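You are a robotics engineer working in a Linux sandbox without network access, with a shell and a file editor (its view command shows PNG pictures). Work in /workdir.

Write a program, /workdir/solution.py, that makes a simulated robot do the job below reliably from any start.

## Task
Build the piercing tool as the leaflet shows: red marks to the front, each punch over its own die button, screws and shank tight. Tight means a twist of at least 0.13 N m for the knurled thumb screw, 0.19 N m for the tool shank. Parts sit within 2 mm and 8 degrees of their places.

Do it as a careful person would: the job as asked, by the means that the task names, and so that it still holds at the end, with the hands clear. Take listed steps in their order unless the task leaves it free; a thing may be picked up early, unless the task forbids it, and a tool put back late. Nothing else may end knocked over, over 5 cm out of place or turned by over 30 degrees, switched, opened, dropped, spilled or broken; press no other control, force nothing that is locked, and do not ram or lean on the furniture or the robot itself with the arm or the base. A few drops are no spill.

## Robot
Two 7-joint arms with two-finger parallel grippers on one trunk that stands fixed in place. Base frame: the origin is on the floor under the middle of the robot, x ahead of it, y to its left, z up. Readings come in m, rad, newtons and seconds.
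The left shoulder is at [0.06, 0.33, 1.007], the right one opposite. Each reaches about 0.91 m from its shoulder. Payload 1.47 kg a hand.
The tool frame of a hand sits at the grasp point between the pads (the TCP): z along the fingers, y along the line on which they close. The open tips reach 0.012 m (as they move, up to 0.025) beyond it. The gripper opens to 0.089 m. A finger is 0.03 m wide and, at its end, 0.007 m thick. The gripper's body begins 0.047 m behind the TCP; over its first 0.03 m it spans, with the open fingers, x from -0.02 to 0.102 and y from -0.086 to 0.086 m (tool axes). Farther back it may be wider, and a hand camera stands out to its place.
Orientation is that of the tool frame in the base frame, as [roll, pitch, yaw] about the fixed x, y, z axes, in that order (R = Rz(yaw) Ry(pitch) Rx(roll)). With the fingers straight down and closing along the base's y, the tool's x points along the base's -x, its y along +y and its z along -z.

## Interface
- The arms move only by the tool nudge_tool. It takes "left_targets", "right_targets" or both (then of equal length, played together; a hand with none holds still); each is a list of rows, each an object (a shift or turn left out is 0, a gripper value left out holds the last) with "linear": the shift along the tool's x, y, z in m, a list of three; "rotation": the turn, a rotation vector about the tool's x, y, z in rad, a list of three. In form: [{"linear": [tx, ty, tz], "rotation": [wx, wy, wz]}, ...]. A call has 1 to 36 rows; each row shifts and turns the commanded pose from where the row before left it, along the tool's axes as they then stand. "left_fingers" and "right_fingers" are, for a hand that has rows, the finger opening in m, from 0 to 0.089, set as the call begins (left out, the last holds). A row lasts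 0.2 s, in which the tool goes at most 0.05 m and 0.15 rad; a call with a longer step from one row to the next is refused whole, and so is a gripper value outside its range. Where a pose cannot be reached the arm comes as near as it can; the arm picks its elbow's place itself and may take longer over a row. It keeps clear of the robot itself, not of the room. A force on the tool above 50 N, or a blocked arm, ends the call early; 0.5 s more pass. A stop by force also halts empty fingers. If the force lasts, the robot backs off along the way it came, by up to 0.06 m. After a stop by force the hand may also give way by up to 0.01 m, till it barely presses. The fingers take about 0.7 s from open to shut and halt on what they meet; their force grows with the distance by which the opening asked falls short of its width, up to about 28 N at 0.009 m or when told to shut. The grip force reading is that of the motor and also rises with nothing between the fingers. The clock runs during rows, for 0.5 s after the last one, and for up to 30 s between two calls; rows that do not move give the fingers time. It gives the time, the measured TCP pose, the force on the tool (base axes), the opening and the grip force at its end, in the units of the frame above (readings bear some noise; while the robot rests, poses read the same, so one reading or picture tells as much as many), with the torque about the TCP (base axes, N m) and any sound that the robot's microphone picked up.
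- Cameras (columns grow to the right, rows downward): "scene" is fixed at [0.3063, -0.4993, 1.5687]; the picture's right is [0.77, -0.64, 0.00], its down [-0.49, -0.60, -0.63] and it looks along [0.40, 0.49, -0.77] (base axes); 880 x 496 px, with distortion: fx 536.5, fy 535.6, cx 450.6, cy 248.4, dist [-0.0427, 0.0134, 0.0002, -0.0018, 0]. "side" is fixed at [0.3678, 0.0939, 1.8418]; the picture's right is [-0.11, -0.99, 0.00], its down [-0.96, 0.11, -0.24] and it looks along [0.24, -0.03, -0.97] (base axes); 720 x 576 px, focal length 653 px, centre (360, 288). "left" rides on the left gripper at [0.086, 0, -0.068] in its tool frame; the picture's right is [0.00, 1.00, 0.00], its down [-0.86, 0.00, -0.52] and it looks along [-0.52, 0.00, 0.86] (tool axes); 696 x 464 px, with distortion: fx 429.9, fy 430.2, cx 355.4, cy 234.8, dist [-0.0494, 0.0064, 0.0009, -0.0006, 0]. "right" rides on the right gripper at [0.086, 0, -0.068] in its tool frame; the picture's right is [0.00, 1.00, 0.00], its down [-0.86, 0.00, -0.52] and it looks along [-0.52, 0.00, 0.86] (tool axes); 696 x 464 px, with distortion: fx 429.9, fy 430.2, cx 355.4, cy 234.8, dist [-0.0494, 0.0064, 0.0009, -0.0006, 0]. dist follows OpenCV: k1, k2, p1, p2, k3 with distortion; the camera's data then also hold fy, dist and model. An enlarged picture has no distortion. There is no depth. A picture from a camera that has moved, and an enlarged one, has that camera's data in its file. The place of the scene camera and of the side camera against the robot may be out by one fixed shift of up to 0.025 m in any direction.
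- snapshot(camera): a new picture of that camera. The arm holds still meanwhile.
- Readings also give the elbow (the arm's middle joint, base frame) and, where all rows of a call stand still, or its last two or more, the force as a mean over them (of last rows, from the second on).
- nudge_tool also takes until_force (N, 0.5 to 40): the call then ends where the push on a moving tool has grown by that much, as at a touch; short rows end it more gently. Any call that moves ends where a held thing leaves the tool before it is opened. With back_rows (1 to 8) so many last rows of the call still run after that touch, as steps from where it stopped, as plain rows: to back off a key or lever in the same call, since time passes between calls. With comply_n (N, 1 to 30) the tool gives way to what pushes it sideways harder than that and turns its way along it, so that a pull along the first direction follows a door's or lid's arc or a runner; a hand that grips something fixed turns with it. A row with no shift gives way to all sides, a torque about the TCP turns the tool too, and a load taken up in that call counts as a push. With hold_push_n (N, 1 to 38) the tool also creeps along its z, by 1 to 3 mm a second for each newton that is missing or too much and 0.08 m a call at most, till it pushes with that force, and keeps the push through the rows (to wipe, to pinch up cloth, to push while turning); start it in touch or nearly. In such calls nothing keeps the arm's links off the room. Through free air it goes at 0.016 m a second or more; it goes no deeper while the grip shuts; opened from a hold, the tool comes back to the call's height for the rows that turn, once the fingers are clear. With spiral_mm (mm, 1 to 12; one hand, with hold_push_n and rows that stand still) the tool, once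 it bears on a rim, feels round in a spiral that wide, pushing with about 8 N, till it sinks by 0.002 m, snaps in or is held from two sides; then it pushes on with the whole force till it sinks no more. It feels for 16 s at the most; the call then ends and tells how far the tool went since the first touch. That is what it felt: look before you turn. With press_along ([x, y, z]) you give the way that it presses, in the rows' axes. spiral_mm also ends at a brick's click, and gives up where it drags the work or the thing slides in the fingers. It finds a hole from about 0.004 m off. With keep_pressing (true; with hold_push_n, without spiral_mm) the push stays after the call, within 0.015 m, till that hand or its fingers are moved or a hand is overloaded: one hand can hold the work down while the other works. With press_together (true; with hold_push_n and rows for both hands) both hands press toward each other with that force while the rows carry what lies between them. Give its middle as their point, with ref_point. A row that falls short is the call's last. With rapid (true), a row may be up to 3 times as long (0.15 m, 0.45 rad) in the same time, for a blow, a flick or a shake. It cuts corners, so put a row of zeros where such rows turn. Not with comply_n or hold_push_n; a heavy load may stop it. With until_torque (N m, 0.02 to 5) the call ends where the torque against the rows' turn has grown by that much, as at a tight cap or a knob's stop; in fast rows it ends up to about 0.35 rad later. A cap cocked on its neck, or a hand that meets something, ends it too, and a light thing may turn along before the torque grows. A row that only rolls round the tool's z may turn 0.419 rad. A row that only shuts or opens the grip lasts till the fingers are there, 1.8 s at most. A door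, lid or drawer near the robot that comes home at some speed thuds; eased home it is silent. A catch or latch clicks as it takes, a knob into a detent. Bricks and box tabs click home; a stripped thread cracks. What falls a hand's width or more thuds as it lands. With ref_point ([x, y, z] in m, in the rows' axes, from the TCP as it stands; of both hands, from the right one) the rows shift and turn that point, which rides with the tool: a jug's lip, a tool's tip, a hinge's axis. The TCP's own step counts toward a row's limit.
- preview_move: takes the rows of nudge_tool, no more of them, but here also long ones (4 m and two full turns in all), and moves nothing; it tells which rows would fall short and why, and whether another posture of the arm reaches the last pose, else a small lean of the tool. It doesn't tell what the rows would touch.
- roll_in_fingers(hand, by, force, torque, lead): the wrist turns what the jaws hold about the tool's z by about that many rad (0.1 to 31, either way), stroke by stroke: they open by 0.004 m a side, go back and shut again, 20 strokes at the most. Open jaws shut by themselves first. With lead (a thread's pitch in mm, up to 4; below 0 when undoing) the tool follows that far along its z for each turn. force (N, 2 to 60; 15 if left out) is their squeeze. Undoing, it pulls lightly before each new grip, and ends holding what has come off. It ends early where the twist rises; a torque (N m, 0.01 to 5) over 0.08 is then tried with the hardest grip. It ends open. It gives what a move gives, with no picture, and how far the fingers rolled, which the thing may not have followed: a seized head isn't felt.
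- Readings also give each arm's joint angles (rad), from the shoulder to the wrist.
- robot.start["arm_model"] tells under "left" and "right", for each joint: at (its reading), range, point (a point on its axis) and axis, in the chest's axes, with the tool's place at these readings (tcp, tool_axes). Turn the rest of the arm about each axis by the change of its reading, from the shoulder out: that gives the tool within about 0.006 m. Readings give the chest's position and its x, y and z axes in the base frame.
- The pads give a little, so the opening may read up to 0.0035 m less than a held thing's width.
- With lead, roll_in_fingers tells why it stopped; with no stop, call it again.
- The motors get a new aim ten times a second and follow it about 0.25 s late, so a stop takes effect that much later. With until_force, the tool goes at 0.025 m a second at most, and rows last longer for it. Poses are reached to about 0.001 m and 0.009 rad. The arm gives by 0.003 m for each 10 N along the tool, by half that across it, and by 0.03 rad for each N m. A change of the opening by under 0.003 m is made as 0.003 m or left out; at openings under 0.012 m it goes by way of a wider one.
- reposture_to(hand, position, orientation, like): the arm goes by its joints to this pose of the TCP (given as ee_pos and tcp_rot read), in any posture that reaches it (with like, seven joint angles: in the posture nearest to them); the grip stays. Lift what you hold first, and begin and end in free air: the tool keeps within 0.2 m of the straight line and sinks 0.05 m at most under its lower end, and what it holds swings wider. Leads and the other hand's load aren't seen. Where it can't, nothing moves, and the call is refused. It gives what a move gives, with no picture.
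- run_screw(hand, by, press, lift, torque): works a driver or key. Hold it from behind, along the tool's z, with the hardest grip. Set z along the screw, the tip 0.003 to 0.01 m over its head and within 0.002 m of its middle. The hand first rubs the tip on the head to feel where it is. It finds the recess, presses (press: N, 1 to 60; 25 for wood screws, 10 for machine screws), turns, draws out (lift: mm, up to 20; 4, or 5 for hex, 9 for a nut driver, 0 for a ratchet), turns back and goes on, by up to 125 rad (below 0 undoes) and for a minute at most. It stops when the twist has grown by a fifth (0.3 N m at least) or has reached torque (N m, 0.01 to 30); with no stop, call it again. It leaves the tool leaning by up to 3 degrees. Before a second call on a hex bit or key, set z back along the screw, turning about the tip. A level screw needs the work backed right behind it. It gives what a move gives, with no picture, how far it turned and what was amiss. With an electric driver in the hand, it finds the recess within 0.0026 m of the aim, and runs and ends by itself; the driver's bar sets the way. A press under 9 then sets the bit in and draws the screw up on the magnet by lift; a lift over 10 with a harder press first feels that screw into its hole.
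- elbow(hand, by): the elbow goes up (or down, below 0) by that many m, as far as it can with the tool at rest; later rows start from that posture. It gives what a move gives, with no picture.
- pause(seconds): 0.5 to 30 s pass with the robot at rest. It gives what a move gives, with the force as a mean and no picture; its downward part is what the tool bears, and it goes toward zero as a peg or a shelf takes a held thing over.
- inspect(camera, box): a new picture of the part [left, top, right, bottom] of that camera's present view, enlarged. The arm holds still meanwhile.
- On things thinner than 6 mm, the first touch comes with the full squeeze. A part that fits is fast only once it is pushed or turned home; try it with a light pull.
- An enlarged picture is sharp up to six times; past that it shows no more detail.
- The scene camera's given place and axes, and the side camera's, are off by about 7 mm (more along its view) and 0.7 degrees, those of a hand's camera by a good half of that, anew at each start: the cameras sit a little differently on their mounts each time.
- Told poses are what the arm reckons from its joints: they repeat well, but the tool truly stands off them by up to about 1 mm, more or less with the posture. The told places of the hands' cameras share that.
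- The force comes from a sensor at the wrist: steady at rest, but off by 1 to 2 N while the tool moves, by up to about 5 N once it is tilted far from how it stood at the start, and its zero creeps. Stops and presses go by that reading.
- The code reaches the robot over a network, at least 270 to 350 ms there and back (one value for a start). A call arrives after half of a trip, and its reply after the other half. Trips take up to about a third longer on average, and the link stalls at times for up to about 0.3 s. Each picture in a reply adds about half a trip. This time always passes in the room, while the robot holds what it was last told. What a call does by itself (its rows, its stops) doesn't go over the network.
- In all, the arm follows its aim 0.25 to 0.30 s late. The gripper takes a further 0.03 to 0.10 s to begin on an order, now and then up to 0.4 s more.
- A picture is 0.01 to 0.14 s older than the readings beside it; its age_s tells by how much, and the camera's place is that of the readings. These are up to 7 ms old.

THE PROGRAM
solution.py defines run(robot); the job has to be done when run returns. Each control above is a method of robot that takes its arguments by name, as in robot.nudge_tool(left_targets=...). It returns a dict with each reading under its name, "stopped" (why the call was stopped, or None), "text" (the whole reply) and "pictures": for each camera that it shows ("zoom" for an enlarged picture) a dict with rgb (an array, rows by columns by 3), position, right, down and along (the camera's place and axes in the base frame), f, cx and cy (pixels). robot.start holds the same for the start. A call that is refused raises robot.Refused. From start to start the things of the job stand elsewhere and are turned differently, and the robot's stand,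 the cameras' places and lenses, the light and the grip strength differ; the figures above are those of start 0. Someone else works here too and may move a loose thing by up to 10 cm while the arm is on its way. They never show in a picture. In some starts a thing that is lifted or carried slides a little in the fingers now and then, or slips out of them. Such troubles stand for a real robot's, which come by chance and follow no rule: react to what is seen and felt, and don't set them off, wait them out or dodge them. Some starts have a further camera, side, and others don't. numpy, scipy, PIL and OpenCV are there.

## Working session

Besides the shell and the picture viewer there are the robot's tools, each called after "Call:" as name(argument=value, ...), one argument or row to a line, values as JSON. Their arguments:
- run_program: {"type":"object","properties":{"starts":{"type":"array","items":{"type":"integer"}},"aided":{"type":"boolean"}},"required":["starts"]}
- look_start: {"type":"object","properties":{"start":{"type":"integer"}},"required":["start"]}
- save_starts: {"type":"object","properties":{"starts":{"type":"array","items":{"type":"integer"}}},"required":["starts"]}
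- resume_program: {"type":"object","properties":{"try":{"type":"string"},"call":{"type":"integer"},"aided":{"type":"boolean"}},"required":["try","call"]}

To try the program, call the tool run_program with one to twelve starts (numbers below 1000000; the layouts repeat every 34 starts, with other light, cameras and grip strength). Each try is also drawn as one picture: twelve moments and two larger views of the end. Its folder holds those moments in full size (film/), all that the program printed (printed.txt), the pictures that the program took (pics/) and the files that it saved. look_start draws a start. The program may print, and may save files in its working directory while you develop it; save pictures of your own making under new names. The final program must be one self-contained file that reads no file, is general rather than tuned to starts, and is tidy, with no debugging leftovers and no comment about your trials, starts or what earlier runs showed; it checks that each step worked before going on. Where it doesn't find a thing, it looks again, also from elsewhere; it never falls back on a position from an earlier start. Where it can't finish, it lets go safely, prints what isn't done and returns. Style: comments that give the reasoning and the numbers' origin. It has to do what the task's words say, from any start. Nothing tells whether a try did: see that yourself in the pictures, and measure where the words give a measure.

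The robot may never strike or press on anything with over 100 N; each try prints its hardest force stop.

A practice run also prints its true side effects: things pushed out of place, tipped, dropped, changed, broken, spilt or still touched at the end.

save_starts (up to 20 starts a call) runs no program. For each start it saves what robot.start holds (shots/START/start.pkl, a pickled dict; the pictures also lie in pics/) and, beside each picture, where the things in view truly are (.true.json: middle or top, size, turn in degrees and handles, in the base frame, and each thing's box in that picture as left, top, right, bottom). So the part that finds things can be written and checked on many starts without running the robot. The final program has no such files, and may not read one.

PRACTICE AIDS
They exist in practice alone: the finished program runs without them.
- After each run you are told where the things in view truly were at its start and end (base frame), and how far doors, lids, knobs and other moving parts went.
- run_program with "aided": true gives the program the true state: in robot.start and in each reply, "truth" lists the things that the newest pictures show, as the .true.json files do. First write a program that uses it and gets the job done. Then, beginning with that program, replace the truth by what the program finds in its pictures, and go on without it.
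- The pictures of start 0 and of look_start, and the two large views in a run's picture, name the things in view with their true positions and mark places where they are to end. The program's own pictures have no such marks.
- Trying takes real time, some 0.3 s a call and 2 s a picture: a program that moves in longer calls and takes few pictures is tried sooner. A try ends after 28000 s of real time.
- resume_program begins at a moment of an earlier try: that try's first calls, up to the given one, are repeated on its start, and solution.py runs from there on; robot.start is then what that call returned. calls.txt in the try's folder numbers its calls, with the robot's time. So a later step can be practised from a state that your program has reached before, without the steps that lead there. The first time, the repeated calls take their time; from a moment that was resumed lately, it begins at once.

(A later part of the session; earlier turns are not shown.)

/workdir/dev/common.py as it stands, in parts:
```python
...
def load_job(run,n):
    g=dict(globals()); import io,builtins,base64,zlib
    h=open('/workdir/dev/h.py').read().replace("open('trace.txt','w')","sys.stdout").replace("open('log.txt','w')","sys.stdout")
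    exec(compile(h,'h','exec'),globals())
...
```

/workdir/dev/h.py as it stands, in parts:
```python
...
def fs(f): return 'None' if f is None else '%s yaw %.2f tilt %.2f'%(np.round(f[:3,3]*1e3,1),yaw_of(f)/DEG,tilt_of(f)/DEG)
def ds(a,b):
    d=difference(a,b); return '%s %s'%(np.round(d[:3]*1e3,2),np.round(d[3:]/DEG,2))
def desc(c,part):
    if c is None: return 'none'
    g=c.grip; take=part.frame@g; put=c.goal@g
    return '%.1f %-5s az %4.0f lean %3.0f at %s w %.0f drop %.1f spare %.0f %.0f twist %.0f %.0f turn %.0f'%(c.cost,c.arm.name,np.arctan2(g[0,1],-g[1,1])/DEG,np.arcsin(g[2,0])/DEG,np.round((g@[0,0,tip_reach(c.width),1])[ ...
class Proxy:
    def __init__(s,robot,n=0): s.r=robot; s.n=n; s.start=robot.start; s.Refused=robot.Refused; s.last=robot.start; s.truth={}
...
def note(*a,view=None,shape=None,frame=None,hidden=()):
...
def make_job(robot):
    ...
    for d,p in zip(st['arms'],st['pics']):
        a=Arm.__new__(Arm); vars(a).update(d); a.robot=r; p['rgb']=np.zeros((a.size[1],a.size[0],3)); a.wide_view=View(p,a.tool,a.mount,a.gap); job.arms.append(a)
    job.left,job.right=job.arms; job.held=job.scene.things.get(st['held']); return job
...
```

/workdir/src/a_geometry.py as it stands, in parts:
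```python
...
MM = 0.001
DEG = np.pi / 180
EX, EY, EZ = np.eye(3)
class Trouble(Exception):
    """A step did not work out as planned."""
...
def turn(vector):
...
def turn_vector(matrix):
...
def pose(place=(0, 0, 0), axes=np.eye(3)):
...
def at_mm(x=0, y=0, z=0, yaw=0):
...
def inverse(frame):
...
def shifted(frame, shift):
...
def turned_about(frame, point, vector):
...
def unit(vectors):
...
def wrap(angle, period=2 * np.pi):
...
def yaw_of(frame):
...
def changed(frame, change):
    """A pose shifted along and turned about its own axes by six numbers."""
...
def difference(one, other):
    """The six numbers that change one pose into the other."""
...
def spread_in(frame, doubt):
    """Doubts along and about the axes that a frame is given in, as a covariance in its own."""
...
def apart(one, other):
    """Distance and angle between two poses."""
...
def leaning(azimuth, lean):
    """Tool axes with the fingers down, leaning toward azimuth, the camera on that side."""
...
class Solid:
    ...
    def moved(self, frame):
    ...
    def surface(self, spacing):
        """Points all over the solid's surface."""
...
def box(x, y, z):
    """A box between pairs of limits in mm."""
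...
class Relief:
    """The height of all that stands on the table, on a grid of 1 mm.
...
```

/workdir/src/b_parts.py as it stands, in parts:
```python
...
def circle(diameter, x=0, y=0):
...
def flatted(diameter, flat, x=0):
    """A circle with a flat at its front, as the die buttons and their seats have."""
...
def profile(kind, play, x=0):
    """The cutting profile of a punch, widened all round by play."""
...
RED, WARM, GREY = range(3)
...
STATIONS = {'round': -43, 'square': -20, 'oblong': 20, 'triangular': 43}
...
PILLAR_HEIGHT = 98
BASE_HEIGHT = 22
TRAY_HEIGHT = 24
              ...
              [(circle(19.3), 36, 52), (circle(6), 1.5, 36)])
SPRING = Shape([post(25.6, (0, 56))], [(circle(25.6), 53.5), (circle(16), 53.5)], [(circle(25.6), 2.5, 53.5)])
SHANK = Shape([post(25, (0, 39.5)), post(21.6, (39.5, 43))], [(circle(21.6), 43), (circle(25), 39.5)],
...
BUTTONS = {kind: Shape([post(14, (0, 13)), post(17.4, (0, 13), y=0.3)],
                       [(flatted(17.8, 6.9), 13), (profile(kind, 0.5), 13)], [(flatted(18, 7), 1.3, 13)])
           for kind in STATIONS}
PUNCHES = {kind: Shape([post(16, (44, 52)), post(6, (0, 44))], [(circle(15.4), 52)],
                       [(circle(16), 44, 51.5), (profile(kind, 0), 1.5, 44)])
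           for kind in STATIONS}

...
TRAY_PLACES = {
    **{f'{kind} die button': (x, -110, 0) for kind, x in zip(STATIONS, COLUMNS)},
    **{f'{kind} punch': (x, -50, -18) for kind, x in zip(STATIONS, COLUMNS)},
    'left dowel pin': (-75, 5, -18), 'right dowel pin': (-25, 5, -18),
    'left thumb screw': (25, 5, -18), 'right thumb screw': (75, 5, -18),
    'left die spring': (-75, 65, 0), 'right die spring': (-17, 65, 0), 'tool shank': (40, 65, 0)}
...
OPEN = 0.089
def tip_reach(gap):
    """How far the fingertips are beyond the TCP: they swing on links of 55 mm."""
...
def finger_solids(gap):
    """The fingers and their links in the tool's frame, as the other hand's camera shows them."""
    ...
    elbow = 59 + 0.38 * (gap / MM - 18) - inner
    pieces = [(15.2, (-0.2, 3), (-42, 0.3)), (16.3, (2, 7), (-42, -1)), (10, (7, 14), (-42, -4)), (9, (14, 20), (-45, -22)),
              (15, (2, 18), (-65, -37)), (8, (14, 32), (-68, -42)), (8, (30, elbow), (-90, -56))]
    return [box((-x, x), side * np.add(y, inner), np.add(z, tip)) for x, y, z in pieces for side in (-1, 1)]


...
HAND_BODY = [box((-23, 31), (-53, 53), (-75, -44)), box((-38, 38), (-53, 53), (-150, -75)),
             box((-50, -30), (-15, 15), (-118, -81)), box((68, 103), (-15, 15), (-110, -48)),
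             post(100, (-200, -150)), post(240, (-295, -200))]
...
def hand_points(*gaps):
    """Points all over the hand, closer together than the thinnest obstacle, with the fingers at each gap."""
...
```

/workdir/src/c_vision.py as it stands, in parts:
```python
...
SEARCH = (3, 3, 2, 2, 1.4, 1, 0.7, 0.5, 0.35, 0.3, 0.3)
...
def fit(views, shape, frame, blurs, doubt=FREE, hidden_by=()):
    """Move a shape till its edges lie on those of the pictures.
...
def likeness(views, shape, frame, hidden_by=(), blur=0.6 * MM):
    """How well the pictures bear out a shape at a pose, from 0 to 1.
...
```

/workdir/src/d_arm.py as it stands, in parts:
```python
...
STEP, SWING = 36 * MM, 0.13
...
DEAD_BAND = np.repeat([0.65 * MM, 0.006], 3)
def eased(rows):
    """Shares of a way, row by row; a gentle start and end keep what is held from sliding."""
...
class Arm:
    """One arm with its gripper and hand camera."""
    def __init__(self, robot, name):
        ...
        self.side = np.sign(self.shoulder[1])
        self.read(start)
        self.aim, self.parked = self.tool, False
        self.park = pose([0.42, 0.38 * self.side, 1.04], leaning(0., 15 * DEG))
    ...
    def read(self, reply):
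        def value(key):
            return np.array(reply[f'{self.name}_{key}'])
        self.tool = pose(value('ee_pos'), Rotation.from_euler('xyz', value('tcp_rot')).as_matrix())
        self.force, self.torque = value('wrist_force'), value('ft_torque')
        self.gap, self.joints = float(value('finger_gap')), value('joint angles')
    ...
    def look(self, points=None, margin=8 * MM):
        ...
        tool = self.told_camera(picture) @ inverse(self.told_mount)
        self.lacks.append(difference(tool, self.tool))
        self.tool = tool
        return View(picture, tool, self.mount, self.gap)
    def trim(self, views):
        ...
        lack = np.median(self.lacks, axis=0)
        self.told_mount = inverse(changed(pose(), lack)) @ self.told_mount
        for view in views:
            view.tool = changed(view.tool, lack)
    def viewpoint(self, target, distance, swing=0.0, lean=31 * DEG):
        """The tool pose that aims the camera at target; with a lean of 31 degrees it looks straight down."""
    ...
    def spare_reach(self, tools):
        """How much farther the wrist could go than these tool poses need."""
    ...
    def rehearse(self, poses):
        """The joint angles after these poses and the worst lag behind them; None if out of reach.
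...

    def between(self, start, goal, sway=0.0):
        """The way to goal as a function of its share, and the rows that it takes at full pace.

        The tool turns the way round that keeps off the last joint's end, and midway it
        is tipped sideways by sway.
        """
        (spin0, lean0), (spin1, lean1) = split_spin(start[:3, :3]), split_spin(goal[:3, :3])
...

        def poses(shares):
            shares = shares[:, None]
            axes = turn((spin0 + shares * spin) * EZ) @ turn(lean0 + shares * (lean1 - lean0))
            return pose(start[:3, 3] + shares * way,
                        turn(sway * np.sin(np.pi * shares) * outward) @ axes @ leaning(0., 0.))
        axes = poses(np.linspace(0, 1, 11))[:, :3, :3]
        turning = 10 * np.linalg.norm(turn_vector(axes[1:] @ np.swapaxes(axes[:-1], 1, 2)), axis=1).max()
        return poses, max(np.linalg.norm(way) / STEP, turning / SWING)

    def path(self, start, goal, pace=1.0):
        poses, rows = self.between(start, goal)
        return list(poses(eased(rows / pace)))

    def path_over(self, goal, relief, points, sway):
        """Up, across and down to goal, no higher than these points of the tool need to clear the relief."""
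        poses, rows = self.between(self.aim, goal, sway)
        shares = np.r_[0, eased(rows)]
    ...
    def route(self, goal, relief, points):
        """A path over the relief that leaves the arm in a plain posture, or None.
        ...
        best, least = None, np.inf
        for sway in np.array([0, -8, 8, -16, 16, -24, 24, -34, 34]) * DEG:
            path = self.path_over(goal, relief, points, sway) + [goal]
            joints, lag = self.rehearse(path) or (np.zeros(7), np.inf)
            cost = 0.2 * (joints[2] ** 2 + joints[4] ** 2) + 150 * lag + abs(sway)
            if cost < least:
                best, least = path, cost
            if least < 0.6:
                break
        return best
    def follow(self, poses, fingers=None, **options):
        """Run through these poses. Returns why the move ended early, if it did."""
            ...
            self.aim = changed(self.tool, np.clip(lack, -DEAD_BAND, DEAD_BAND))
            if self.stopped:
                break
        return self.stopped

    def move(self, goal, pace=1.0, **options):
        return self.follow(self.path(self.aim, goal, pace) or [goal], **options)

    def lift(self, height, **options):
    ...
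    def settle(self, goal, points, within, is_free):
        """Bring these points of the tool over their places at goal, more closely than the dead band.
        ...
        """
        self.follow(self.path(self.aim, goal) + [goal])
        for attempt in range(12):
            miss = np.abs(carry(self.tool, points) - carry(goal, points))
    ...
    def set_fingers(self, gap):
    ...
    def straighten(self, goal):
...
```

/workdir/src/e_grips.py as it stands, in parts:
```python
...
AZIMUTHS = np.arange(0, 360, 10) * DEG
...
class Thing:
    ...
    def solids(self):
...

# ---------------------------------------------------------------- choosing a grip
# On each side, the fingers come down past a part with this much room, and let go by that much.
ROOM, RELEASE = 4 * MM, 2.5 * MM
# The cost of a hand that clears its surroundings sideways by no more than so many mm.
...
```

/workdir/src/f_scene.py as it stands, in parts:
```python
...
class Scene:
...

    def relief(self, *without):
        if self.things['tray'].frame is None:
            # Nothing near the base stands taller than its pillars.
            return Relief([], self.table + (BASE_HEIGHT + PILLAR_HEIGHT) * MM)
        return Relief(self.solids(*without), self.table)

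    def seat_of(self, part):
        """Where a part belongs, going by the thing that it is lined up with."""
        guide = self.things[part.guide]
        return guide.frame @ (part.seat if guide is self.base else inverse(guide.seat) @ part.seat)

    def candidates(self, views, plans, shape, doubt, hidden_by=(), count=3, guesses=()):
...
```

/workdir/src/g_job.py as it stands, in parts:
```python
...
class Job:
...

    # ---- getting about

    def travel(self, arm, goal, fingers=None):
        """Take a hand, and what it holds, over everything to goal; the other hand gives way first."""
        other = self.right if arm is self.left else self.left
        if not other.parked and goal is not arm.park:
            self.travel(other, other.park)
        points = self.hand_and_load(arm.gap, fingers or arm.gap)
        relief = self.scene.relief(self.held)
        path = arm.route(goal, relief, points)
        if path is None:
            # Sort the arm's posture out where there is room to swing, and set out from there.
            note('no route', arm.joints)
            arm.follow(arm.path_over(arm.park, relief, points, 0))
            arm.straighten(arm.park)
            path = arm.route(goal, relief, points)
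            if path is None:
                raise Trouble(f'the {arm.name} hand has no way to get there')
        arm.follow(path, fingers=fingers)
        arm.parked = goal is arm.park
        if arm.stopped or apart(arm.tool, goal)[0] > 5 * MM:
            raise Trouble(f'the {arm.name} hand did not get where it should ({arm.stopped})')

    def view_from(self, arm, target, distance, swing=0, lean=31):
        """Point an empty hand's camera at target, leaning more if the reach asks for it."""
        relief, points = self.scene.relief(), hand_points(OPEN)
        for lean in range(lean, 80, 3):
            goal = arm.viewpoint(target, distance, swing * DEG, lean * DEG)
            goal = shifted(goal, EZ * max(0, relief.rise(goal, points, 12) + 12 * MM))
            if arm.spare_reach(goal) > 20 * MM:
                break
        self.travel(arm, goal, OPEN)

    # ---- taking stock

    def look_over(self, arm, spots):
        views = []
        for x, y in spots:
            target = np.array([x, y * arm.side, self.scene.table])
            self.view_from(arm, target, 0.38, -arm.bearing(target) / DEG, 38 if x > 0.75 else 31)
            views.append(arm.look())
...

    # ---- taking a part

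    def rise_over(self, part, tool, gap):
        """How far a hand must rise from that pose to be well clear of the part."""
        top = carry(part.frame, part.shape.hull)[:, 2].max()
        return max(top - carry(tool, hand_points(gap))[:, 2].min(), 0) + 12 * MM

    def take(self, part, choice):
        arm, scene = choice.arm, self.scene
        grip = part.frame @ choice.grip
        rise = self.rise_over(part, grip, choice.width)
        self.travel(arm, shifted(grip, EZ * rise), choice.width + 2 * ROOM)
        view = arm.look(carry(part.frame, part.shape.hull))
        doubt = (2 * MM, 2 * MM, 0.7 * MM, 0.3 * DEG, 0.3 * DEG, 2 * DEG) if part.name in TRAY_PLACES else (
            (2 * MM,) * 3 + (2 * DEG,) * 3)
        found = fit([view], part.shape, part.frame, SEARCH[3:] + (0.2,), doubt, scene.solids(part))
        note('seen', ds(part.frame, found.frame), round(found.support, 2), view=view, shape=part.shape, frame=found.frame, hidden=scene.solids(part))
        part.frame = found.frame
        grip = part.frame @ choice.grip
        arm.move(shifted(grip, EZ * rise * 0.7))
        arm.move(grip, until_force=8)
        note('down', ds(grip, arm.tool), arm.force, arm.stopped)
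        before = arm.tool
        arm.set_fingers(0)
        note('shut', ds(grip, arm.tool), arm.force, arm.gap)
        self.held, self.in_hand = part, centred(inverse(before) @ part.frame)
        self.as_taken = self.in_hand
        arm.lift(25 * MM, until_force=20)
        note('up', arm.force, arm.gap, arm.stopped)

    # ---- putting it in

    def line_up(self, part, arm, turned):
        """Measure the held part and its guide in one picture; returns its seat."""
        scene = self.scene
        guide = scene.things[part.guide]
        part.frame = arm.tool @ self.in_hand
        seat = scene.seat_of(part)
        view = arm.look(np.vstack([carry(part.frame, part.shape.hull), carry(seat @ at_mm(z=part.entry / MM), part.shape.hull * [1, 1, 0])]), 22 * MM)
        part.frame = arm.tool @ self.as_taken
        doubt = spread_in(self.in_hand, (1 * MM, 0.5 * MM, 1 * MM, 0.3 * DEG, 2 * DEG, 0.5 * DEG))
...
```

```bash
cd /workdir && python3 - <<'E'
p='src/b_parts.py'; s=open(p).read()
s=s.replace("box((-50, -30), (-15, 15), (-118, -81)), box((68, 103), (-15, 15), (-110, -48)),","box((-59, -30), (-19, 19), (-118, -76)), box((68, 106), (-15, 15), (-110, -60)),")
s=s.replace('''    pieces = [(15.2, (-0.2, 3), (-42, 0.3)), (16.3, (2, 7), (-42, -1)), (10, (7, 14), (-42, -4)), (9, (14, 20), (-45, -22)),
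              (15, (2, 18), (-65, -37)), (8, (14, 32), (-68, -42)), (8, (30, elbow), (-90, -56))]''','''    pieces = [(15.2, (-0.2, 3), (-42, 0.3)), (16.3, (2, 7), (-42, -1)), (10, (7, 14), (-42, -4)),
              (9, (14, 20), (-45, -22)), (15, (2, 18), (-65, -37)), (8, (14, 32), (-68, -45)),
              (8, (30, elbow), (-90, -55))]''')
s=s.replace("[(circle(25.6), 2.5, 53.5)])","[(circle(25.6), 2.5, 53.5)],\n               hue=WARM)")
s=s.replace('''[(flatted(18, 7), 1.3, 13)])
           for kind in STATIONS}''','''[(flatted(18, 7), 1.3, 13)],
                       hue=WARM if kind == 'square' else GREY)
           for kind in STATIONS}''')
s=s.replace('''(profile(kind, 0), 1.5, 44)])
           for kind in STATIONS}''','''(profile(kind, 0), 1.5, 44)],
                       hue=WARM if kind == 'square' else GREY)
           for kind in STATIONS}''')
open(p,'w').write(s)

p='src/e_grips.py'; s=open(p).read()
s=s[:s.index("\n\n# ---------------------------------------------------------------- choosing a grip")]
open(p,'w').write(s)

p='src/f_scene.py'; s=open(p).read()
a=s.index("    def relief(self, *without):"); b=s.index("    def seat_of(")
s=s[:a]+'''    def relief(self, *without):
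        return Relief(self.solids(*without), self.table)

    def skyline(self, *without):
        """The relief to travel over, as if the tallest loose thing could be anywhere."""
        # That is a spring on the tray; before the survey, reckon with the pillars' height.
        known = self.things['tray'].frame is not None
        floor = TRAY_HEIGHT + 56 if known else BASE_HEIGHT + PILLAR_HEIGHT
        return Relief(self.solids(*without), self.table + floor * MM)

'''+s[b:]
open(p,'w').write(s)

p='src/d_arm.py'; s=open(p).read()
s=s.replace('''    def between(self, start, goal, sway=0.0):
        """The way to goal as a function of its share, and the rows that it takes at full pace.

        The tool turns the way round that keeps off the last joint's end, and midway it
        is tipped sideways by sway.
        """''','''    def between(self, start, goal, sway=0.0, retreat=0.0):
        """The way to goal as a function of its share, and the rows that it takes at full pace.

        The tool turns the way round that keeps off the last joint's end. Midway it is
        tipped sideways by sway and drawn toward the shoulder by retreat.
        """''')
a=s.index("        def poses(shares):"); b=s.index("    def path(self, start")
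s=s[:a]+'''        def poses(shares):
            shares, bulge = shares[:, None], np.sin(np.pi * shares)[:, None]
            axes = turn((spin0 + shares * spin) * EZ) @ turn(lean0 + shares * (lean1 - lean0))
            return pose(start[:3, 3] + shares * way - retreat * bulge * outward,
                        turn(sway * bulge * outward) @ axes @ leaning(0., 0.))
        tenths = poses(np.linspace(0, 1, 11))
        steps = inverse(tenths[:-1]) @ tenths[1:]
        return poses, 10 * max(np.linalg.norm(steps[:, :3, 3], axis=1).max() / STEP,
                               np.linalg.norm(turn_vector(steps[:, :3, :3]), axis=1).max() / SWING)

'''+s[b:]
s=s.replace("def path_over(self, goal, relief, points, sway):","def path_over(self, goal, relief, points, *detour):").replace("self.between(self.aim, goal, sway)","self.between(self.aim, goal, *detour)")
s=s.replace('''        for sway in np.array([0, -8, 8, -16, 16, -24, 24, -34, 34]) * DEG:
            path = self.path_over(goal, relief, points, sway) + [goal]
            joints, lag = self.rehearse(path) or (np.zeros(7), np.inf)
            cost = 0.2 * (joints[2] ** 2 + joints[4] ** 2) + 150 * lag + abs(sway)
            if cost < least:
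                best, least = path, cost
            if least < 0.6:
                break''','''        for retreat, sway in product((0, 0.06, 0.14), np.array([0, -8, 8, -16, 16, -24, 24, -34, 34]) * DEG):
            if least < 0.6 + 20 * retreat:
                break
            path = self.path_over(goal, relief, points, sway, retreat) + [goal]
            joints, lag = self.rehearse(path) or (np.zeros(7), np.inf)
            cost = 0.2 * (joints[2] ** 2 + joints[4] ** 2) + 150 * lag + abs(sway)
            if cost < least:
                best, least = path, cost''')
s=s.replace('''        self.read(start)
        self.aim, self.parked = self.tool, False''','''        # bias: from the readings to the poses that come with pictures. load: the width of what is held.
        self.bias, self.load = np.zeros(6), None
        self.read(start)
        self.aim, self.parked = self.tool, False''')
s=s.replace('''        self.tool = pose(value('ee_pos'), Rotation.from_euler('xyz', value('tcp_rot')).as_matrix())
''','''        self.tool = changed(pose(value('ee_pos'), Rotation.from_euler('xyz', value('tcp_rot')).as_matrix()), self.bias)
''')
s=s.replace('''        self.lacks.append(difference(tool, self.tool))
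''','''        self.lacks.append(difference(tool, self.tool) - self.bias)
        self.bias += 0.5 * np.clip(difference(self.tool, tool), -DEAD_BAND, DEAD_BAND)
''')
s=s.replace('''        self.told_mount = inverse(changed(pose(), lack)) @ self.told_mount
''','''        self.told_mount, self.bias = inverse(changed(pose(), lack)) @ self.told_mount, np.zeros(6)
''')
s=s.replace('''            if self.stopped:
                break
        return self.stopped

    def move(self, goal, pace=1.0, **options):
        return self.follow(self.path(self.aim, goal, pace) or [goal], **options)
''','''            if self.load and self.gap < self.load - 4 * MM:
                self.load = None
                raise Trouble('it slipped out of the fingers')
            if self.stopped:
                break
        return self.stopped

    def move(self, goal, pace=1.0, **options):
        """Go straight to goal; a last row that stands still lets the arm catch up."""
        return self.follow(self.path(self.aim, goal, pace) + [goal], **options)
''')
s=s.replace("        self.follow(self.path(self.aim, goal) + [goal])\n        for attempt","        self.move(goal)\n        for attempt")
open(p,'w').write(s)
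E
cat > src/g_plans.py <<'E'


# ---------------------------------------------------------------- planning
# On each side, the fingers come down past a part with this much room, and let go by that much.
ROOM, RELEASE = 4 * MM, 2.5 * MM
# The cost of a hand that clears its surroundings sideways by no more than so many mm.
TIGHTNESS = {7: 0, 4: 0.5, 2: 2, 1: 6}
# A part is set down on the way if that saves more than this.
DETOUR = 6

# tool: the hand's pose in the part's frame. drop: how far above goal the hand has to stop.
Carry = namedtuple('Carry', 'cost arm tool width goal drop')
Push = namedtuple('Push', 'cost arm tool gap way')
Stroke = namedtuple('Stroke', 'cost arm tool width angle')


def cheapest(plans):
    return min((plan for plan in plans if np.isfinite(plan.cost)), key=lambda plan: plan.cost, default=None)


def strain(arm, tools):
    """The cost of tool poses for an arm's reach, there and at travelling height, and for its last joint."""
    spare = np.minimum(arm.spare_reach(tools), arm.spare_reach(shifted(tools, EZ * 0.11)))
    twist = np.abs(arm.twist(tools))
    cost = (np.maximum(35 * MM - spare, 0) / (14 * MM)) ** 2 + (twist / (100 * DEG)) ** 4
    return np.where((spare > 4 * MM) & (twist < 150 * DEG), cost, np.inf)


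def crowding(relief, tools, points, allowed=0.0):
    """The cost of tool poses for want of room, and how far they must stay above their places."""
    costs, rises = np.full(len(tools), np.inf), np.zeros(len(tools))
    left = np.arange(len(tools))
    for clearance, tightness in TIGHTNESS.items():
        rise = np.maximum(relief.rise(tools[left], points, clearance) + 0.9 * MM, 0)
        cost = np.where(rise <= allowed, tightness + rise / (6 * MM), np.inf)
        better = cost < costs[left]
        costs[left[better]], rises[left[better]] = cost[better], rise[better]
        left = left[costs[left] > tightness]
    return costs, rises


class Planner:
    """Ways to move one part, with all else as it stands."""

    def __init__(self, arms, scene, part):
        self.arms, self.scene, self.part, self.relief = arms, scene, part, scene.relief(part)

    def holding(self, frame, room=ROOM, drop=0.0):
        """For the part at that pose: the cost of each arm and grip, and how far it must stay above."""
        grips = self.part.grips
        tools, suited = frame @ grips.tools, np.isfinite(grips.costs)
        costs, rises = np.full((2,) + suited.shape, np.inf), np.zeros(suited.shape)
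        costs[:, suited] = [strain(arm, tools[suited]) for arm in self.arms]
        for width in np.unique(grips.widths):
            chosen = np.isfinite(costs).any(0) & (grips.widths == width)
            crowded, rises[chosen] = crowding(self.relief, tools[chosen], hand_points(width, width + 2 * room), drop)
            costs[:, chosen] += crowded
        return costs, rises

    def carry(self, taking, goal, putting, rises):
        """The best single grip, given the costs at both ends."""
        grips, plans = self.part.grips, []
        # Turning a part that fits several ways round is stepping through the azimuths.
        for step in range(0, len(AZIMUTHS), len(AZIMUTHS) // self.part.turns):
            total = grips.costs + taking + np.roll(putting, -step, 1) + 0.2 * (step > 0)
            arm, row, column = np.unravel_index(total.argmin(), total.shape)
            plans.append(Carry(total.min(), self.arms[arm], grips.tools[row, column], grips.widths[column],
                               goal @ at_mm(yaw=AZIMUTHS[step]), rises[(row + step) % len(AZIMUTHS), column]))
        return min(plans, key=lambda plan: plan.cost)

    def next_move(self):
        """The plan for the part's next move, and whether that one ends in its seat."""
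        seat = self.scene.seat_of(self.part)
        taking, seating = self.holding(self.part.frame)[0], self.holding(seat, RELEASE, self.part.drop)
        direct = self.carry(taking, seat, *seating)
        # No detour can do better than the cheapest grips at both ends.
        least = (self.part.grips.costs + seating[0]).min() + taking.min()
        if np.isfinite(direct.cost) and direct.cost < min(least, seating[0].min() + 3) + DETOUR:
            return direct, True
        plans = [direct]
        if np.isfinite(taking).any():
            for place in self.resting_places():
                resting = self.holding(place)
                first = self.carry(taking, place, *resting)
                plans.append(first._replace(cost=first.cost + DETOUR + self.carry(resting[0], seat, *seating).cost))
        best = cheapest(plans)
        if best is None or taking.min() > DETOUR:
            best = cheapest(plans + self.pushes())
        if best is None:
            raise Trouble('no hand can get at it')
        return best, best is direct

    def resting_places(self):
        """Free, level places near the robot, on the table or on rails: a few for each way of turning the part."""
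        scene, shape = self.scene, self.part.shape
        supports = [scene.things['rack'], scene.things['stand']]
        support = Relief([solid for thing in supports for solid in thing.solids], scene.table)
        others = scene.relief(self.part, *supports)
        points = shape.solids[0].surface(5 * MM)
        points = points[points[:, 2] < 0.5 * MM]
        # The table's front edge is 0.225 m before the base's middle, and a fence closes it on the left.
        front, left = scene.base.frame[0, 3] - 0.215, 0.52
        spots = np.array(list(product(np.arange(front, front + 0.2, 0.01), np.arange(-0.4, left, 0.01), [0])))
        for yaw in np.arange(0, 360 / self.part.turns, 15) * DEG:
            places = pose(spots, turn(yaw * EZ))
            corners = spots[:, None] + carry(at_mm(yaw=yaw), shape.hull)
            places = places[(corners[..., 0].min(1) > front) & (corners[..., 1].max(1) < left)]
            places = places[others.rise(places, points, 12) < scene.table + MM]
            # It lies firmly if each of its outer quarters is borne at the same height.
            places[:, 2, 3] = support.rise(places, points, 4)
            for signs in product((-1, 1), repeat=2):
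                quarter = (points[:, :2] * signs > 0.3 * points[:, :2].max(0)).all(1)
                places = places[support.rise(places, points[quarter], 0) > -MM]
            for _ in range(3):
                if len(places):
                    far = np.min([np.linalg.norm(places[:, :3, 3] - arm.shoulder, axis=1) for arm in self.arms], 0)
                    place = places[(far + 0.15 * np.abs(places[:, 1, 3] - self.part.frame[1, 3])).argmin()]
                    places = places[np.linalg.norm(places[:, :3, 3] - place[:3, 3], axis=1) > 0.06]
                    yield place

    def pushes(self):
        """Ways to slide a plate with the tips of both fingers against one of its sides."""
        part, plans = self.part, []
        body, around = part.shape.solids[0], self.scene.relief()
        points = body.surface(5 * MM)
        sunk = max(self.relief.rise(part.frame, points, 0), 0)
        for heading in np.arange(4) * 90 * DEG:
            ahead, sideways = turn(heading * EZ)[:, :2].T
            gap = min(2 * np.abs(sideways) @ body.half - 24 * MM, 80 * MM)
            fingers, tools = np.vstack([solid.surface(2 * MM) for solid in finger_solids(gap)[:6]]), []
            for azimuth, lean, height in product((heading, heading + np.pi), range(0, 55, 10), (2, 6)):
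                axes = leaning(azimuth, lean * DEG)
                tips = fingers @ axes.T
                rise = min(height * MM, 2 * body.half[2] - 4 * MM) - tips[:, 2].min()
                lead = (tips[tips[:, 2] + rise < 2 * body.half[2] + 2 * MM] @ ahead).max()
                tools.append(pose(EZ * rise - ahead * (np.abs(ahead) @ body.half + lead + 4 * MM), axes))
            tools, hand = np.array(tools), hand_points(gap)
            costs = np.array([strain(arm, part.frame @ tools) for arm in self.arms])
            costs += crowding(around, part.frame @ tools, hand)[0] + np.arange(len(tools)) % 2
            # Two tips steer it through any bend that is wider than the plate is long.
            for bend, slant in product(np.array([-1, -0.4, 0, 0.4, 1]) / (np.abs(sideways) @ body.half), (-0.3, 0, 0.3)):
                way, worst = [part.frame], costs
                while len(way) < 16 and np.isfinite(worst).any():
                    forward = unit(way[-1][:3, :3] @ (ahead + slant * sideways) * [1, 1, 0]) * 10 * MM
                    way = way + [shifted(turned_about(way[-1], way[-1][:3, 3], EZ * bend * 10 * MM), forward)]
                    if self.relief.rise(way[-1], points, 2) > sunk + 2 * MM:
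                        break
                    hands = way[-1] @ tools
                    worst = np.maximum(worst, np.array([strain(arm, hands) for arm in self.arms])
                                       + crowding(self.relief, hands, hand)[0])
                    arm, tool = np.unravel_index(worst.argmin(), worst.shape)
                    if len(way) % 2 and np.isfinite(worst.min()):
                        # If it cannot be taken from there either, it has at least come nearer.
                        far = min(np.linalg.norm(way[-1][:3, 3] - arm.shoulder) for arm in self.arms)
                        onward = min((part.grips.costs + self.holding(way[-1])[0]).min(), 100 * far)
                        plans.append(Push(worst.min() + 0.2 * len(way) + 2 * DETOUR + 2 * onward,
                                          self.arms[arm], tools[tool], gap, way))
        return plans

    def stroke(self):
        """The best way to turn a threaded part clockwise where it stands."""
        grips, steps = self.part.grips, np.arange(len(AZIMUTHS) // 2 + 1)
        costs = 0.3 * grips.costs + self.holding(self.part.frame)[0]
        # A stroke is as good as the worst of its poses, and short ones cost time.
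        total = np.maximum.accumulate([np.roll(costs, step, 1) for step in steps])[1:]
        total += 8 / AZIMUTHS[steps[1:], None, None, None]
        step, arm, row, column = np.unravel_index(total.argmin(), total.shape)
        if np.isinf(total.min()):
            raise Trouble('no hand has room to turn it')
        return Stroke(total.min(), self.arms[arm], grips.tools[row, column], grips.widths[column], AZIMUTHS[step + 1])
E
git mv 2>/dev/null; mv src/g_job.py src/h_job.py; python3 - <<'E'
p='/workdir/src/h_job.py'; s=open(p).read()
a=s.index("    # ---- getting about"); b=s.index("    # ---- taking stock"); c=s.index("    # ---- taking a part")
s=s[:a]+'''    # ---- getting about

    def hand_and_load(self, *gaps):
        points = hand_points(*gaps)
        if self.held:
            points = np.vstack([points] + [s.moved(self.in_hand).surface(8 * MM) for s in self.held.shape.solids])
        return points

    def travel(self, arm, goal, fingers=None):
        """Take a hand, and what it holds, over everything to a safe height above goal."""
        other = self.right if arm is self.left else self.left
        parking = goal is arm.park
        if not other.parked and not parking:
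            self.travel(other, other.park)
        points, skyline = self.hand_and_load(arm.gap, fingers or arm.gap), self.scene.skyline(self.held)
        goal = shifted(goal, EZ * max(0, skyline.rise(goal, points, 12) + 12 * MM))
        path = arm.route(goal, skyline, points)
        if path is None:
            # Sort the arm's posture out where there is room to swing, and set out from there.
            note('no route', arm.joints, fs(goal))
            arm.follow(arm.path_over(arm.park, skyline, points))
            arm.straighten(arm.park)
            path = arm.route(goal, skyline, points)
            if path is None:
                raise Trouble(f'the {arm.name} hand has no way to get there')
        arm.parked = False
        # A small error in the aim's turn grows with the way, so a second move may be needed.
        if not arm.follow(path, fingers=fingers) and apart(arm.tool, goal)[0] > (20 if parking else 2) * MM:
            arm.move(goal)
        if arm.stopped or apart(arm.tool, goal)[0] > (20 if parking else 4) * MM:
            raise Trouble(f'the {arm.name} hand did not get where it should ({arm.stopped})')
        arm.parked = parking

    def view_from(self, arm, target, distance, swing=0, lean=31):
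        """Point an empty hand's camera at target, leaning more if the reach asks for it."""
        for lean in range(lean, 80, 3):
            goal = arm.viewpoint(target, distance, swing * DEG, lean * DEG)
            if arm.spare_reach(goal) > 20 * MM:
                break
        self.travel(arm, goal, OPEN)

'''+s[b:c]+'''    # ---- taking a part

    def rise_over(self, part, tool, gap):
        """How far a hand must rise from that pose to be well clear of the part."""
        top = carry(part.frame, part.shape.hull)[:, 2].max()
        return max(top - carry(tool, hand_points(gap))[:, 2].min(), 0) + 12 * MM

    def sight(self, part, arm, slack):
        """Measure a part that should be about where it was last seen, to within slack."""
        scene = self.scene
        view = arm.look(carry(part.frame, part.shape.hull), 12 * MM)
        doubt = (3 * MM, 3 * MM, 0.7 * MM, 0.3 * DEG, 0.3 * DEG, 2 * DEG) if part.name in TRAY_PLACES else (
            (3 * MM,) * 3 + (2 * DEG,) * 3)
        found = fit([view], part.shape, part.frame, SEARCH[2:] + (0.2,), doubt, scene.solids(part))
        score = likeness([view], part.shape, found.frame, scene.solids(part))
        note('seen', ds(part.frame, found.frame), round(found.support, 2), round(score, 2), view=view, shape=part.shape, frame=found.frame, hidden=scene.solids(part))
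        shift, part.frame = apart(part.frame, found.frame)[0], found.frame
        if score < 0.2 or shift > slack:
            raise Trouble('it is not where it was')

    def reach_for(self, part, arm, tool, gap):
        """Bring the open hand to that pose in the part's frame, with two looks on the way down."""
        self.travel(arm, part.frame @ tool, OPEN)
        self.sight(part, arm, 8 * MM)
        # The pads keep their distance from a tilted part if they come down in their own plane.
        goal = part.frame @ tool
        up = EZ - goal[2, 1] * goal[:3, 1]
        rise = up / up[2] * self.rise_over(part, goal, gap)
        arm.move(shifted(goal, rise), 0.6, fingers=gap)
        self.sight(part, arm, 5 * MM)
        goal = part.frame @ tool
        if arm.follow([shifted(goal, 0.8 * rise)] + arm.path(shifted(goal, 0.8 * rise), goal) + [goal], until_force=8):
            if apart(arm.tool, goal)[0] > 3 * MM:
                raise Trouble('something is in the way of the fingers')
        note('down', ds(goal, arm.tool), arm.force, arm.stopped)

    def take(self, part, plan):
        arm = plan.arm
        self.reach_for(part, arm, plan.tool, plan.width + 2 * ROOM)
        in_hand = centred(inverse(arm.tool) @ part.frame)
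        arm.set_fingers(0)
        note('shut', arm.force, arm.gap)
        if abs(arm.gap - plan.width) > 2.5 * MM:
            raise Trouble('the fingers did not close on it as they should')
        arm.load, self.held, self.in_hand, self.as_taken = arm.gap, part, in_hand, in_hand
        if arm.lift(25 * MM, until_force=25):
            raise Trouble('it is caught on something')

    def let_go(self, arm, frame):
        """Open the fingers a little, leaving the part at frame, and draw the hand up."""
        part, width = self.held, arm.load
        arm.load, self.held, part.frame = None, None, frame
        # Openings under 12 mm would go by way of a wider one.
        arm.set_fingers(max(width + 2 * RELEASE, 13 * MM))
        up = EZ - arm.tool[2, 1] * arm.tool[:3, 1]
        arm.move(shifted(arm.aim, up * self.rise_over(part, arm.tool, width)), until_force=10)

    def measure_held(self, arm, view):
        part, scene = self.held, self.scene
        doubt = spread_in(self.as_taken, (1 * MM, 0.5 * MM, 1 * MM, 0.3 * DEG, 2 * DEG, 0.5 * DEG))
        part.frame = view.tool @ self.as_taken
        found = fit([view], part.shape, part.frame, SEARCH[4:] + (0.2,), doubt, scene.solids(part))
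        note('held', ds(part.frame, found.frame), round(found.support, 2), round(likeness([view], part.shape, found.frame), 2), view=view, shape=part.shape, frame=found.frame, hidden=scene.solids(part))
        part.frame, self.in_hand = found.frame, inverse(view.tool) @ found.frame

    # ---- moving it to a better place

    def set_down(self, part, plan):
        arm = plan.arm
        self.travel(arm, plan.goal @ inverse(self.in_hand))
        self.measure_held(arm, arm.look(carry(arm.tool @ self.in_hand, part.shape.hull), 15 * MM))
        goal = plan.goal @ inverse(self.in_hand)
        arm.move(shifted(goal, EZ * 25 * MM), 0.6)
        arm.follow([shifted(goal, EZ * height * MM) for height in (20, 15, 10, 6, *range(4, -6, -1))], until_force=10)
        rest = arm.tool @ self.in_hand
        note('set down', ds(plan.goal, rest), arm.force, arm.stopped and arm.stopped[:20])
        if rest[2, 3] > plan.goal[2, 3] + 6 * MM:
            raise Trouble('something is in the way of setting it down')
        self.let_go(arm, shifted(rest, EZ * (plan.goal[2, 3] - rest[2, 3])))

    def push(self, part, plan):
        arm = plan.arm
        self.reach_for(part, arm, plan.tool, plan.gap)
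        start = inverse(plan.way[0]) @ part.frame @ plan.tool
        path = [step for one, other in zip(plan.way, plan.way[1:]) for step in arm.path(one @ start, other @ start)]
        arm.follow(path + path[-1:], until_force=25)
        note('pushed', arm.force, arm.stopped)
        part.frame = arm.tool @ inverse(plan.tool)
        # Back off before rising, so that the tips do not lift its edge.
        arm.move(shifted(arm.aim, 0.5 * (plan.way[-2] @ start - plan.way[-1] @ start)[:3, 3]), until_force=10)
        arm.lift(self.rise_over(part, arm.tool, plan.gap), until_force=10)

    # ---- putting it in

    def line_up(self, part, arm, goal):
        """Measure the held part and its guide in one picture; returns where goal then is."""
        scene = self.scene
        guide = scene.things[part.guide]
        mouth = carry(shifted(goal, EZ * part.entry), part.shape.hull * [1, 1, 0])
        view = arm.look(np.vstack([carry(arm.tool @ self.in_hand, part.shape.hull), mouth]), 22 * MM)
        self.measure_held(arm, view)
        doubt = (1.5 * MM, 1.5 * MM, 0.7 * MM, 1e-4, 1e-4, 0.3 * DEG)
        found = fit([view], guide.shape, guide.frame, SEARCH[3:] + (0.2,), doubt, scene.solids(guide))
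        note('guide', ds(guide.frame, found.frame), round(found.support, 2), np.sqrt(np.diag(found.spread))[:3] * 1e3, view=view, shape=guide.shape, frame=found.frame, hidden=scene.solids(guide))
        return found.frame @ inverse(guide.frame) @ goal

    def insert(self, part, plan):
        arm, relief = plan.arm, self.scene.relief(part)

        def height():
            return (arm.tool @ self.in_hand)[2, 3] - seat[2, 3]

        def hover(offset=0):
            tool = shifted(seat, EZ * (part.entry + 3 * MM) + offset) @ inverse(self.in_hand)
            arm.settle(tool, carry(self.in_hand, part.leading), 0.3 * MM,
                       lambda aside: relief.rise(aside, self.hand_and_load(arm.gap), 2) < 0)
        self.travel(arm, shifted(plan.goal, EZ * part.entry) @ inverse(self.in_hand))
        seat = self.line_up(part, arm, plan.goal)
        arm.move(shifted(seat, EZ * (part.entry + 10 * MM)) @ inverse(self.in_hand), 0.6)
        # The chamfers catch within about 1 mm. If two measured tries fail, try in a ring round the spot.
        for attempt in range(8):
            if attempt < 2:
                hover()
                seat = self.line_up(part, arm, plan.goal)
                miss = carry(arm.tool @ self.in_hand, part.leading) - carry(seat, part.leading)
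                note('miss', ds(seat, arm.tool @ self.in_hand), 'bias', arm.bias[:3] * 1e3)
                if np.hypot(*miss[:, :2].T).max() > 0.45 * MM:
                    hover()
            else:
                hover(turn(attempt * 60 * DEG * EZ) @ EX * 1.4 * MM)
            # Slowly where it may meet something: at the mouth and at the bottom.
            end = plan.drop if plan.drop > 0.5 * MM else -2 * MM
            heights = [height()]
            while heights[-1] > end:
                slow = heights[-1] > part.entry - 3 * MM or heights[-1] < end + 6 * MM
                heights.append(max(end, heights[-1] - (1.3 if slow else 4) * MM))
            arm.follow([shifted(arm.aim, EZ * (h - heights[0])) for h in heights[1:] + [end]], until_force=12)
            note('  down to', ds(seat, arm.tool @ self.in_hand), arm.force, arm.stopped and arm.stopped[:20])
            if height() < max(end + 2 * MM, part.entry - 8 * MM):
                break
            arm.lift(part.entry + 3 * MM - height())
        else:
            raise Trouble('it does not go in')
        if part.name == 'tool shank':
            centre = (arm.tool @ self.in_hand)[:3, 3]
            arm.follow([turned_about(arm.aim, centre, -EZ * a * DEG) for a in range(5, 25, 5)], until_torque=0.3)
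            note('first turn', ds(seat, arm.tool @ self.in_hand), arm.force, arm.torque, arm.stopped)
        self.let_go(arm, self.scene.seat_of(part))
        view = arm.look(carry(part.frame, part.shape.hull), 15 * MM)
        found = fit([view], part.shape, part.frame, SEARCH[3:] + (0.2,), (0.7 * MM, 0.7 * MM, 3 * MM, 0.3 * DEG, 0.3 * DEG, 1 * DEG), self.scene.solids(part))
        note('placed', ds(part.frame, found.frame), round(found.support, 2), round(likeness([view], part.shape, found.frame, self.scene.solids(part)), 2), view=view, shape=part.shape, frame=found.frame, hidden=self.scene.solids(part))
        part.seated = True

    def tighten(self, part):
        stroke = Planner(self.arms, self.scene, part).stroke()
        arm, gap = stroke.arm, stroke.width + 2 * ROOM
        note('stroke', stroke.cost, arm.name, stroke.angle / DEG, np.arcsin(stroke.tool[2, 0]) / DEG, stroke.tool[:3, 3] * 1e3)
        self.reach_for(part, arm, stroke.tool, gap)
        grip, centre = part.frame @ stroke.tool, part.frame[:3, 3]
        sweep = [turned_about(grip, centre, -EZ * stroke.angle * share) for share in eased(stroke.angle / 0.145)]

        def twist():
            return (arm.torque + np.cross(arm.tool[:3, 3] - centre, arm.force))[2]

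        def look():
            view = arm.look(carry(part.frame, part.shape.hull))
            found = fit([view], part.shape, part.frame, SEARCH[3:] + (0.2,), (0.5 * MM, 0.5 * MM, 3 * MM, 0.1 * DEG, 0.1 * DEG, 1e-4), self.scene.solids(part))
            note('screw', ds(self.scene.seat_of(part), found.frame), round(found.support, 2), view=view, shape=part.shape, frame=found.frame, hidden=self.scene.solids(part))
            part.frame[2, 3] = found.frame[2, 3]
        for count in range(40):
            arm.set_fingers(0)
            t0, f0, g0 = twist(), arm.force, arm.gap
            arm.follow(sweep, until_torque=0.3)
            t1, f1, stop = twist(), arm.force, arm.stopped
            done = -wrap(yaw_of(arm.tool @ inverse(grip)) + 2.8) + 2.8
            arm.set_fingers(gap)
            note('stroke %d gap %.1f turned %.0f twist %.3f %.3f %.3f' % (count, g0 * 1e3, done / DEG, t0, t1, twist()), f0, f1, arm.force, stop and stop[:100])
            if t1 - twist() > 1.5 * part.twist:
                break
            arm.follow([turned_about(grip, centre, -EZ * done * (1 - share)) for share in eased(done / 0.145)] + [grip])
            if count % 3 == 0:
                look()
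        arm.lift(self.rise_over(part, arm.tool, gap))
        look()

    def fit_part(self, part):
        for _ in range(6):
            plan, seating = Planner(self.arms, self.scene, part).next_move()
            note(part.name, seating, desc(plan, part))
            if isinstance(plan, Push):
                self.push(part, plan)
                continue
            self.take(part, plan)
            if seating:
                self.insert(part, plan)
                break
            self.set_down(part, plan)
        if part.twist:
            self.tighten(part)
'''
open(p,'w').write(s)
p='/workdir/dev/h.py'; s=open(p).read()
a=s.index("def desc("); b=s.index("class Proxy")
s=s[:a]+'''def desc(c,part):
    if c is None: return 'none'
    g=c.tool; take=part.frame@g; push=isinstance(c,Push); goal=c.way[-1] if push else c.goal; put=goal@g; w=c.gap if push else c.width
    return '%s %.1f %s az%.0f l%.0f at %s w%.0f d%.1f spare %.0f %.0f tw %.0f %.0f to %s y%.0f'%('PUSH' if push else '',c.cost,c.arm.name[0],np.arctan2(g[0,1],-g[1,1])/DEG,np.arcsin(g[2,0])/DEG,np.round((g@[0,0,tip_reach(w),1])[:3]*1e3).astype(int),w*1e3,0 if push else c.drop*1e3,c.arm.spare_reach(take)*1e3,c.arm.spare_reach(put)*1e3,c.arm.twist(take)/DEG,c.arm.twist(put)/DEG,np.round(goal[:3,3]*1e3).astype(int),wrap(yaw_of(goal)/DEG+90,360))
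'''+s[b:]
s=s.replace("a=Arm.__new__(Arm); vars(a).update(d);","a=Arm.__new__(Arm); a.bias=np.zeros(6); a.load=None; vars(a).update(d);")
open(p,'w').write(s)
E
cd /workdir; cat > dev/m20.py <<'E'
exec(open('/workdir/dev/common.py').read())
def dry(job,only=None):
    sc=job.scene
    for part in sc.parts:
        if only is None or part.name not in TRAY_PLACES:
          if part.frame is None: print(part.name,'NOT FOUND')
          else:
            for k in range(5):
                t=time.time()
                try: plan,seat=Planner(job.arms,sc,part).next_move()
                except Trouble as e: print('  ',part.name,'!!!',e); break
                if only is None or k or not seat or plan.cost>6: print('  ',part.name[:12],desc(plan,part),'%.1fs'%(time.time()-t))
                if seat: break
                part.frame=plan.way[-1] if isinstance(plan,Push) else plan.goal
        part.frame=sc.seat_of(part); part.seated=True
        if part.twist and only is None:
            s=Planner(job.arms,sc,part).stroke(); print('      stroke %.1f %s %.0f lean %.0f'%(s.cost,s.arm.name,s.angle/DEG,np.arcsin(s.tool[2,0])/DEG))
if __name__=='__main__':
    for r in sys.argv[2:]:
        f=sorted(glob.glob(r+'/state_*.pkl'))[0]; print(r); dry(load_job(r,int(f[-8:-4])),None if sys.argv[1]=='all' else 1)
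E
python3 dev/m20.py all runs/018_start2
```

```text
runs/018_start2
   left dowel p  0.1 r az120 l15 at [ 0  0 29] w8 d0.0 spare 103 50 tw -4 2 to [692  60 749] y-0 0.2s
   right dowel   1.4 l az50 l40 at [ 2  2 35] w8 d0.0 spare 29 116 tw 21 21 to [730 -20 749] y-0 0.2s
   packing plat  4.5 l az180 l-15 at [-4  0  0] w56 d5.2 spare 189 35 tw -98 -109 to [711  29 761] y-0 0.2s
   die plate  3.6 l az180 l-20 at [4 0 7] w56 d0.0 spare 115 40 tw -95 -108 to [711  29 767] y-0 0.2s
   round die bu  4.1 r az130 l40 at [-5  6 16] w17 d8.3 spare 277 103 tw -15 -14 to [711  72 767] y-0 0.2s
   square die b  3.8 l az90 l30 at [ 0  9 14] w17 d8.3 spare 81 122 tw -41 -31 to [711  49 767] y-0 0.2s
   oblong die b  1.9 l az60 l35 at [ 4  8 15] w17 d8.3 spare 86 130 tw -7 6 to [711   9 767] y-0 0.2s
   triangular d  4.2 l az50 l40 at [ 5  6 16] w17 d8.6 spare 70 130 tw 4 21 to [711 -14 767] y-0 0.2s
   stripper pla  3.0 l az0 l20 at [-2  0  6] w56 d0.3 spare 31 41 tw 86 73 to [711  29 780] y-0 0.3s
   left thumb s  0.3 r az120 l25 at [-1  1 41] w20 d0.0 spare 179 56 tw -14 0 to [730  60 761] y-0 0.2s
      stroke 9.8 right 50 lean 30
   right thumb   0.1 r az90 l10 at [ 0  0 38] w20 d0.0 spare 133 52 tw 16 29 to [692  -2 761] y-0 0.2s
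      stroke 4.6 left 110 lean 30
   left die spr  1.6 r az130 l25 at [ 0  0 38] w26 d0.3 spare 85 48 tw -19 -8 to [711 107 761] y-0 0.2s
   right die sp  0.8 r az150 l20 at [ 0  0 29] w26 d0.0 spare 71 85 tw -46 -43 to [711 -49 761] y-0 0.2s
   punch holder  7.0 l az-90 l30 at [ 0 -1 22] w10 d0.0 spare 41 163 tw -29 66 to [686 240 739] y120 3.6s
   punch holder  0.4 l az30 l15 at [ 0  0 18] w10 d0.0 spare 115 58 tw -75 38 to [711  29 817] y-0 0.2s
   round punch  1.8 r az170 l35 at [-6  1 49] w16 d5.3 spare 164 46 tw -67 -60 to [711  72 785] y-0 0.2s
   square punch  3.4 l az30 l40 at [ 6  3 50] w16 d15.5 spare 58 134 tw 46 52 to [711  49 785] y-0 0.2s
   oblong punch  3.4 r az180 l45 at [-7  0 51] w16 d5.8 spare 164 55 tw -90 -79 to [711   9 785] y-0 0.2s
   triangular p  1.9 r az170 l25 at [-7  1 49] w16 d2.5 spare 180 54 tw -74 -61 to [711 -14 785] y-0 0.2s
   backing plat  1.3 l az0 l30 at [6 0 3] w36 d0.0 spare 227 48 tw 79 74 to [711  29 837] y-0 0.2s
   tool shank  0.2 r az110 l20 at [ 0  0 18] w25 d0.0 spare 110 62 tw -5 10 to [711  29 851] y-0 0.1s
      stroke 4.1 left 130 lean 40
```

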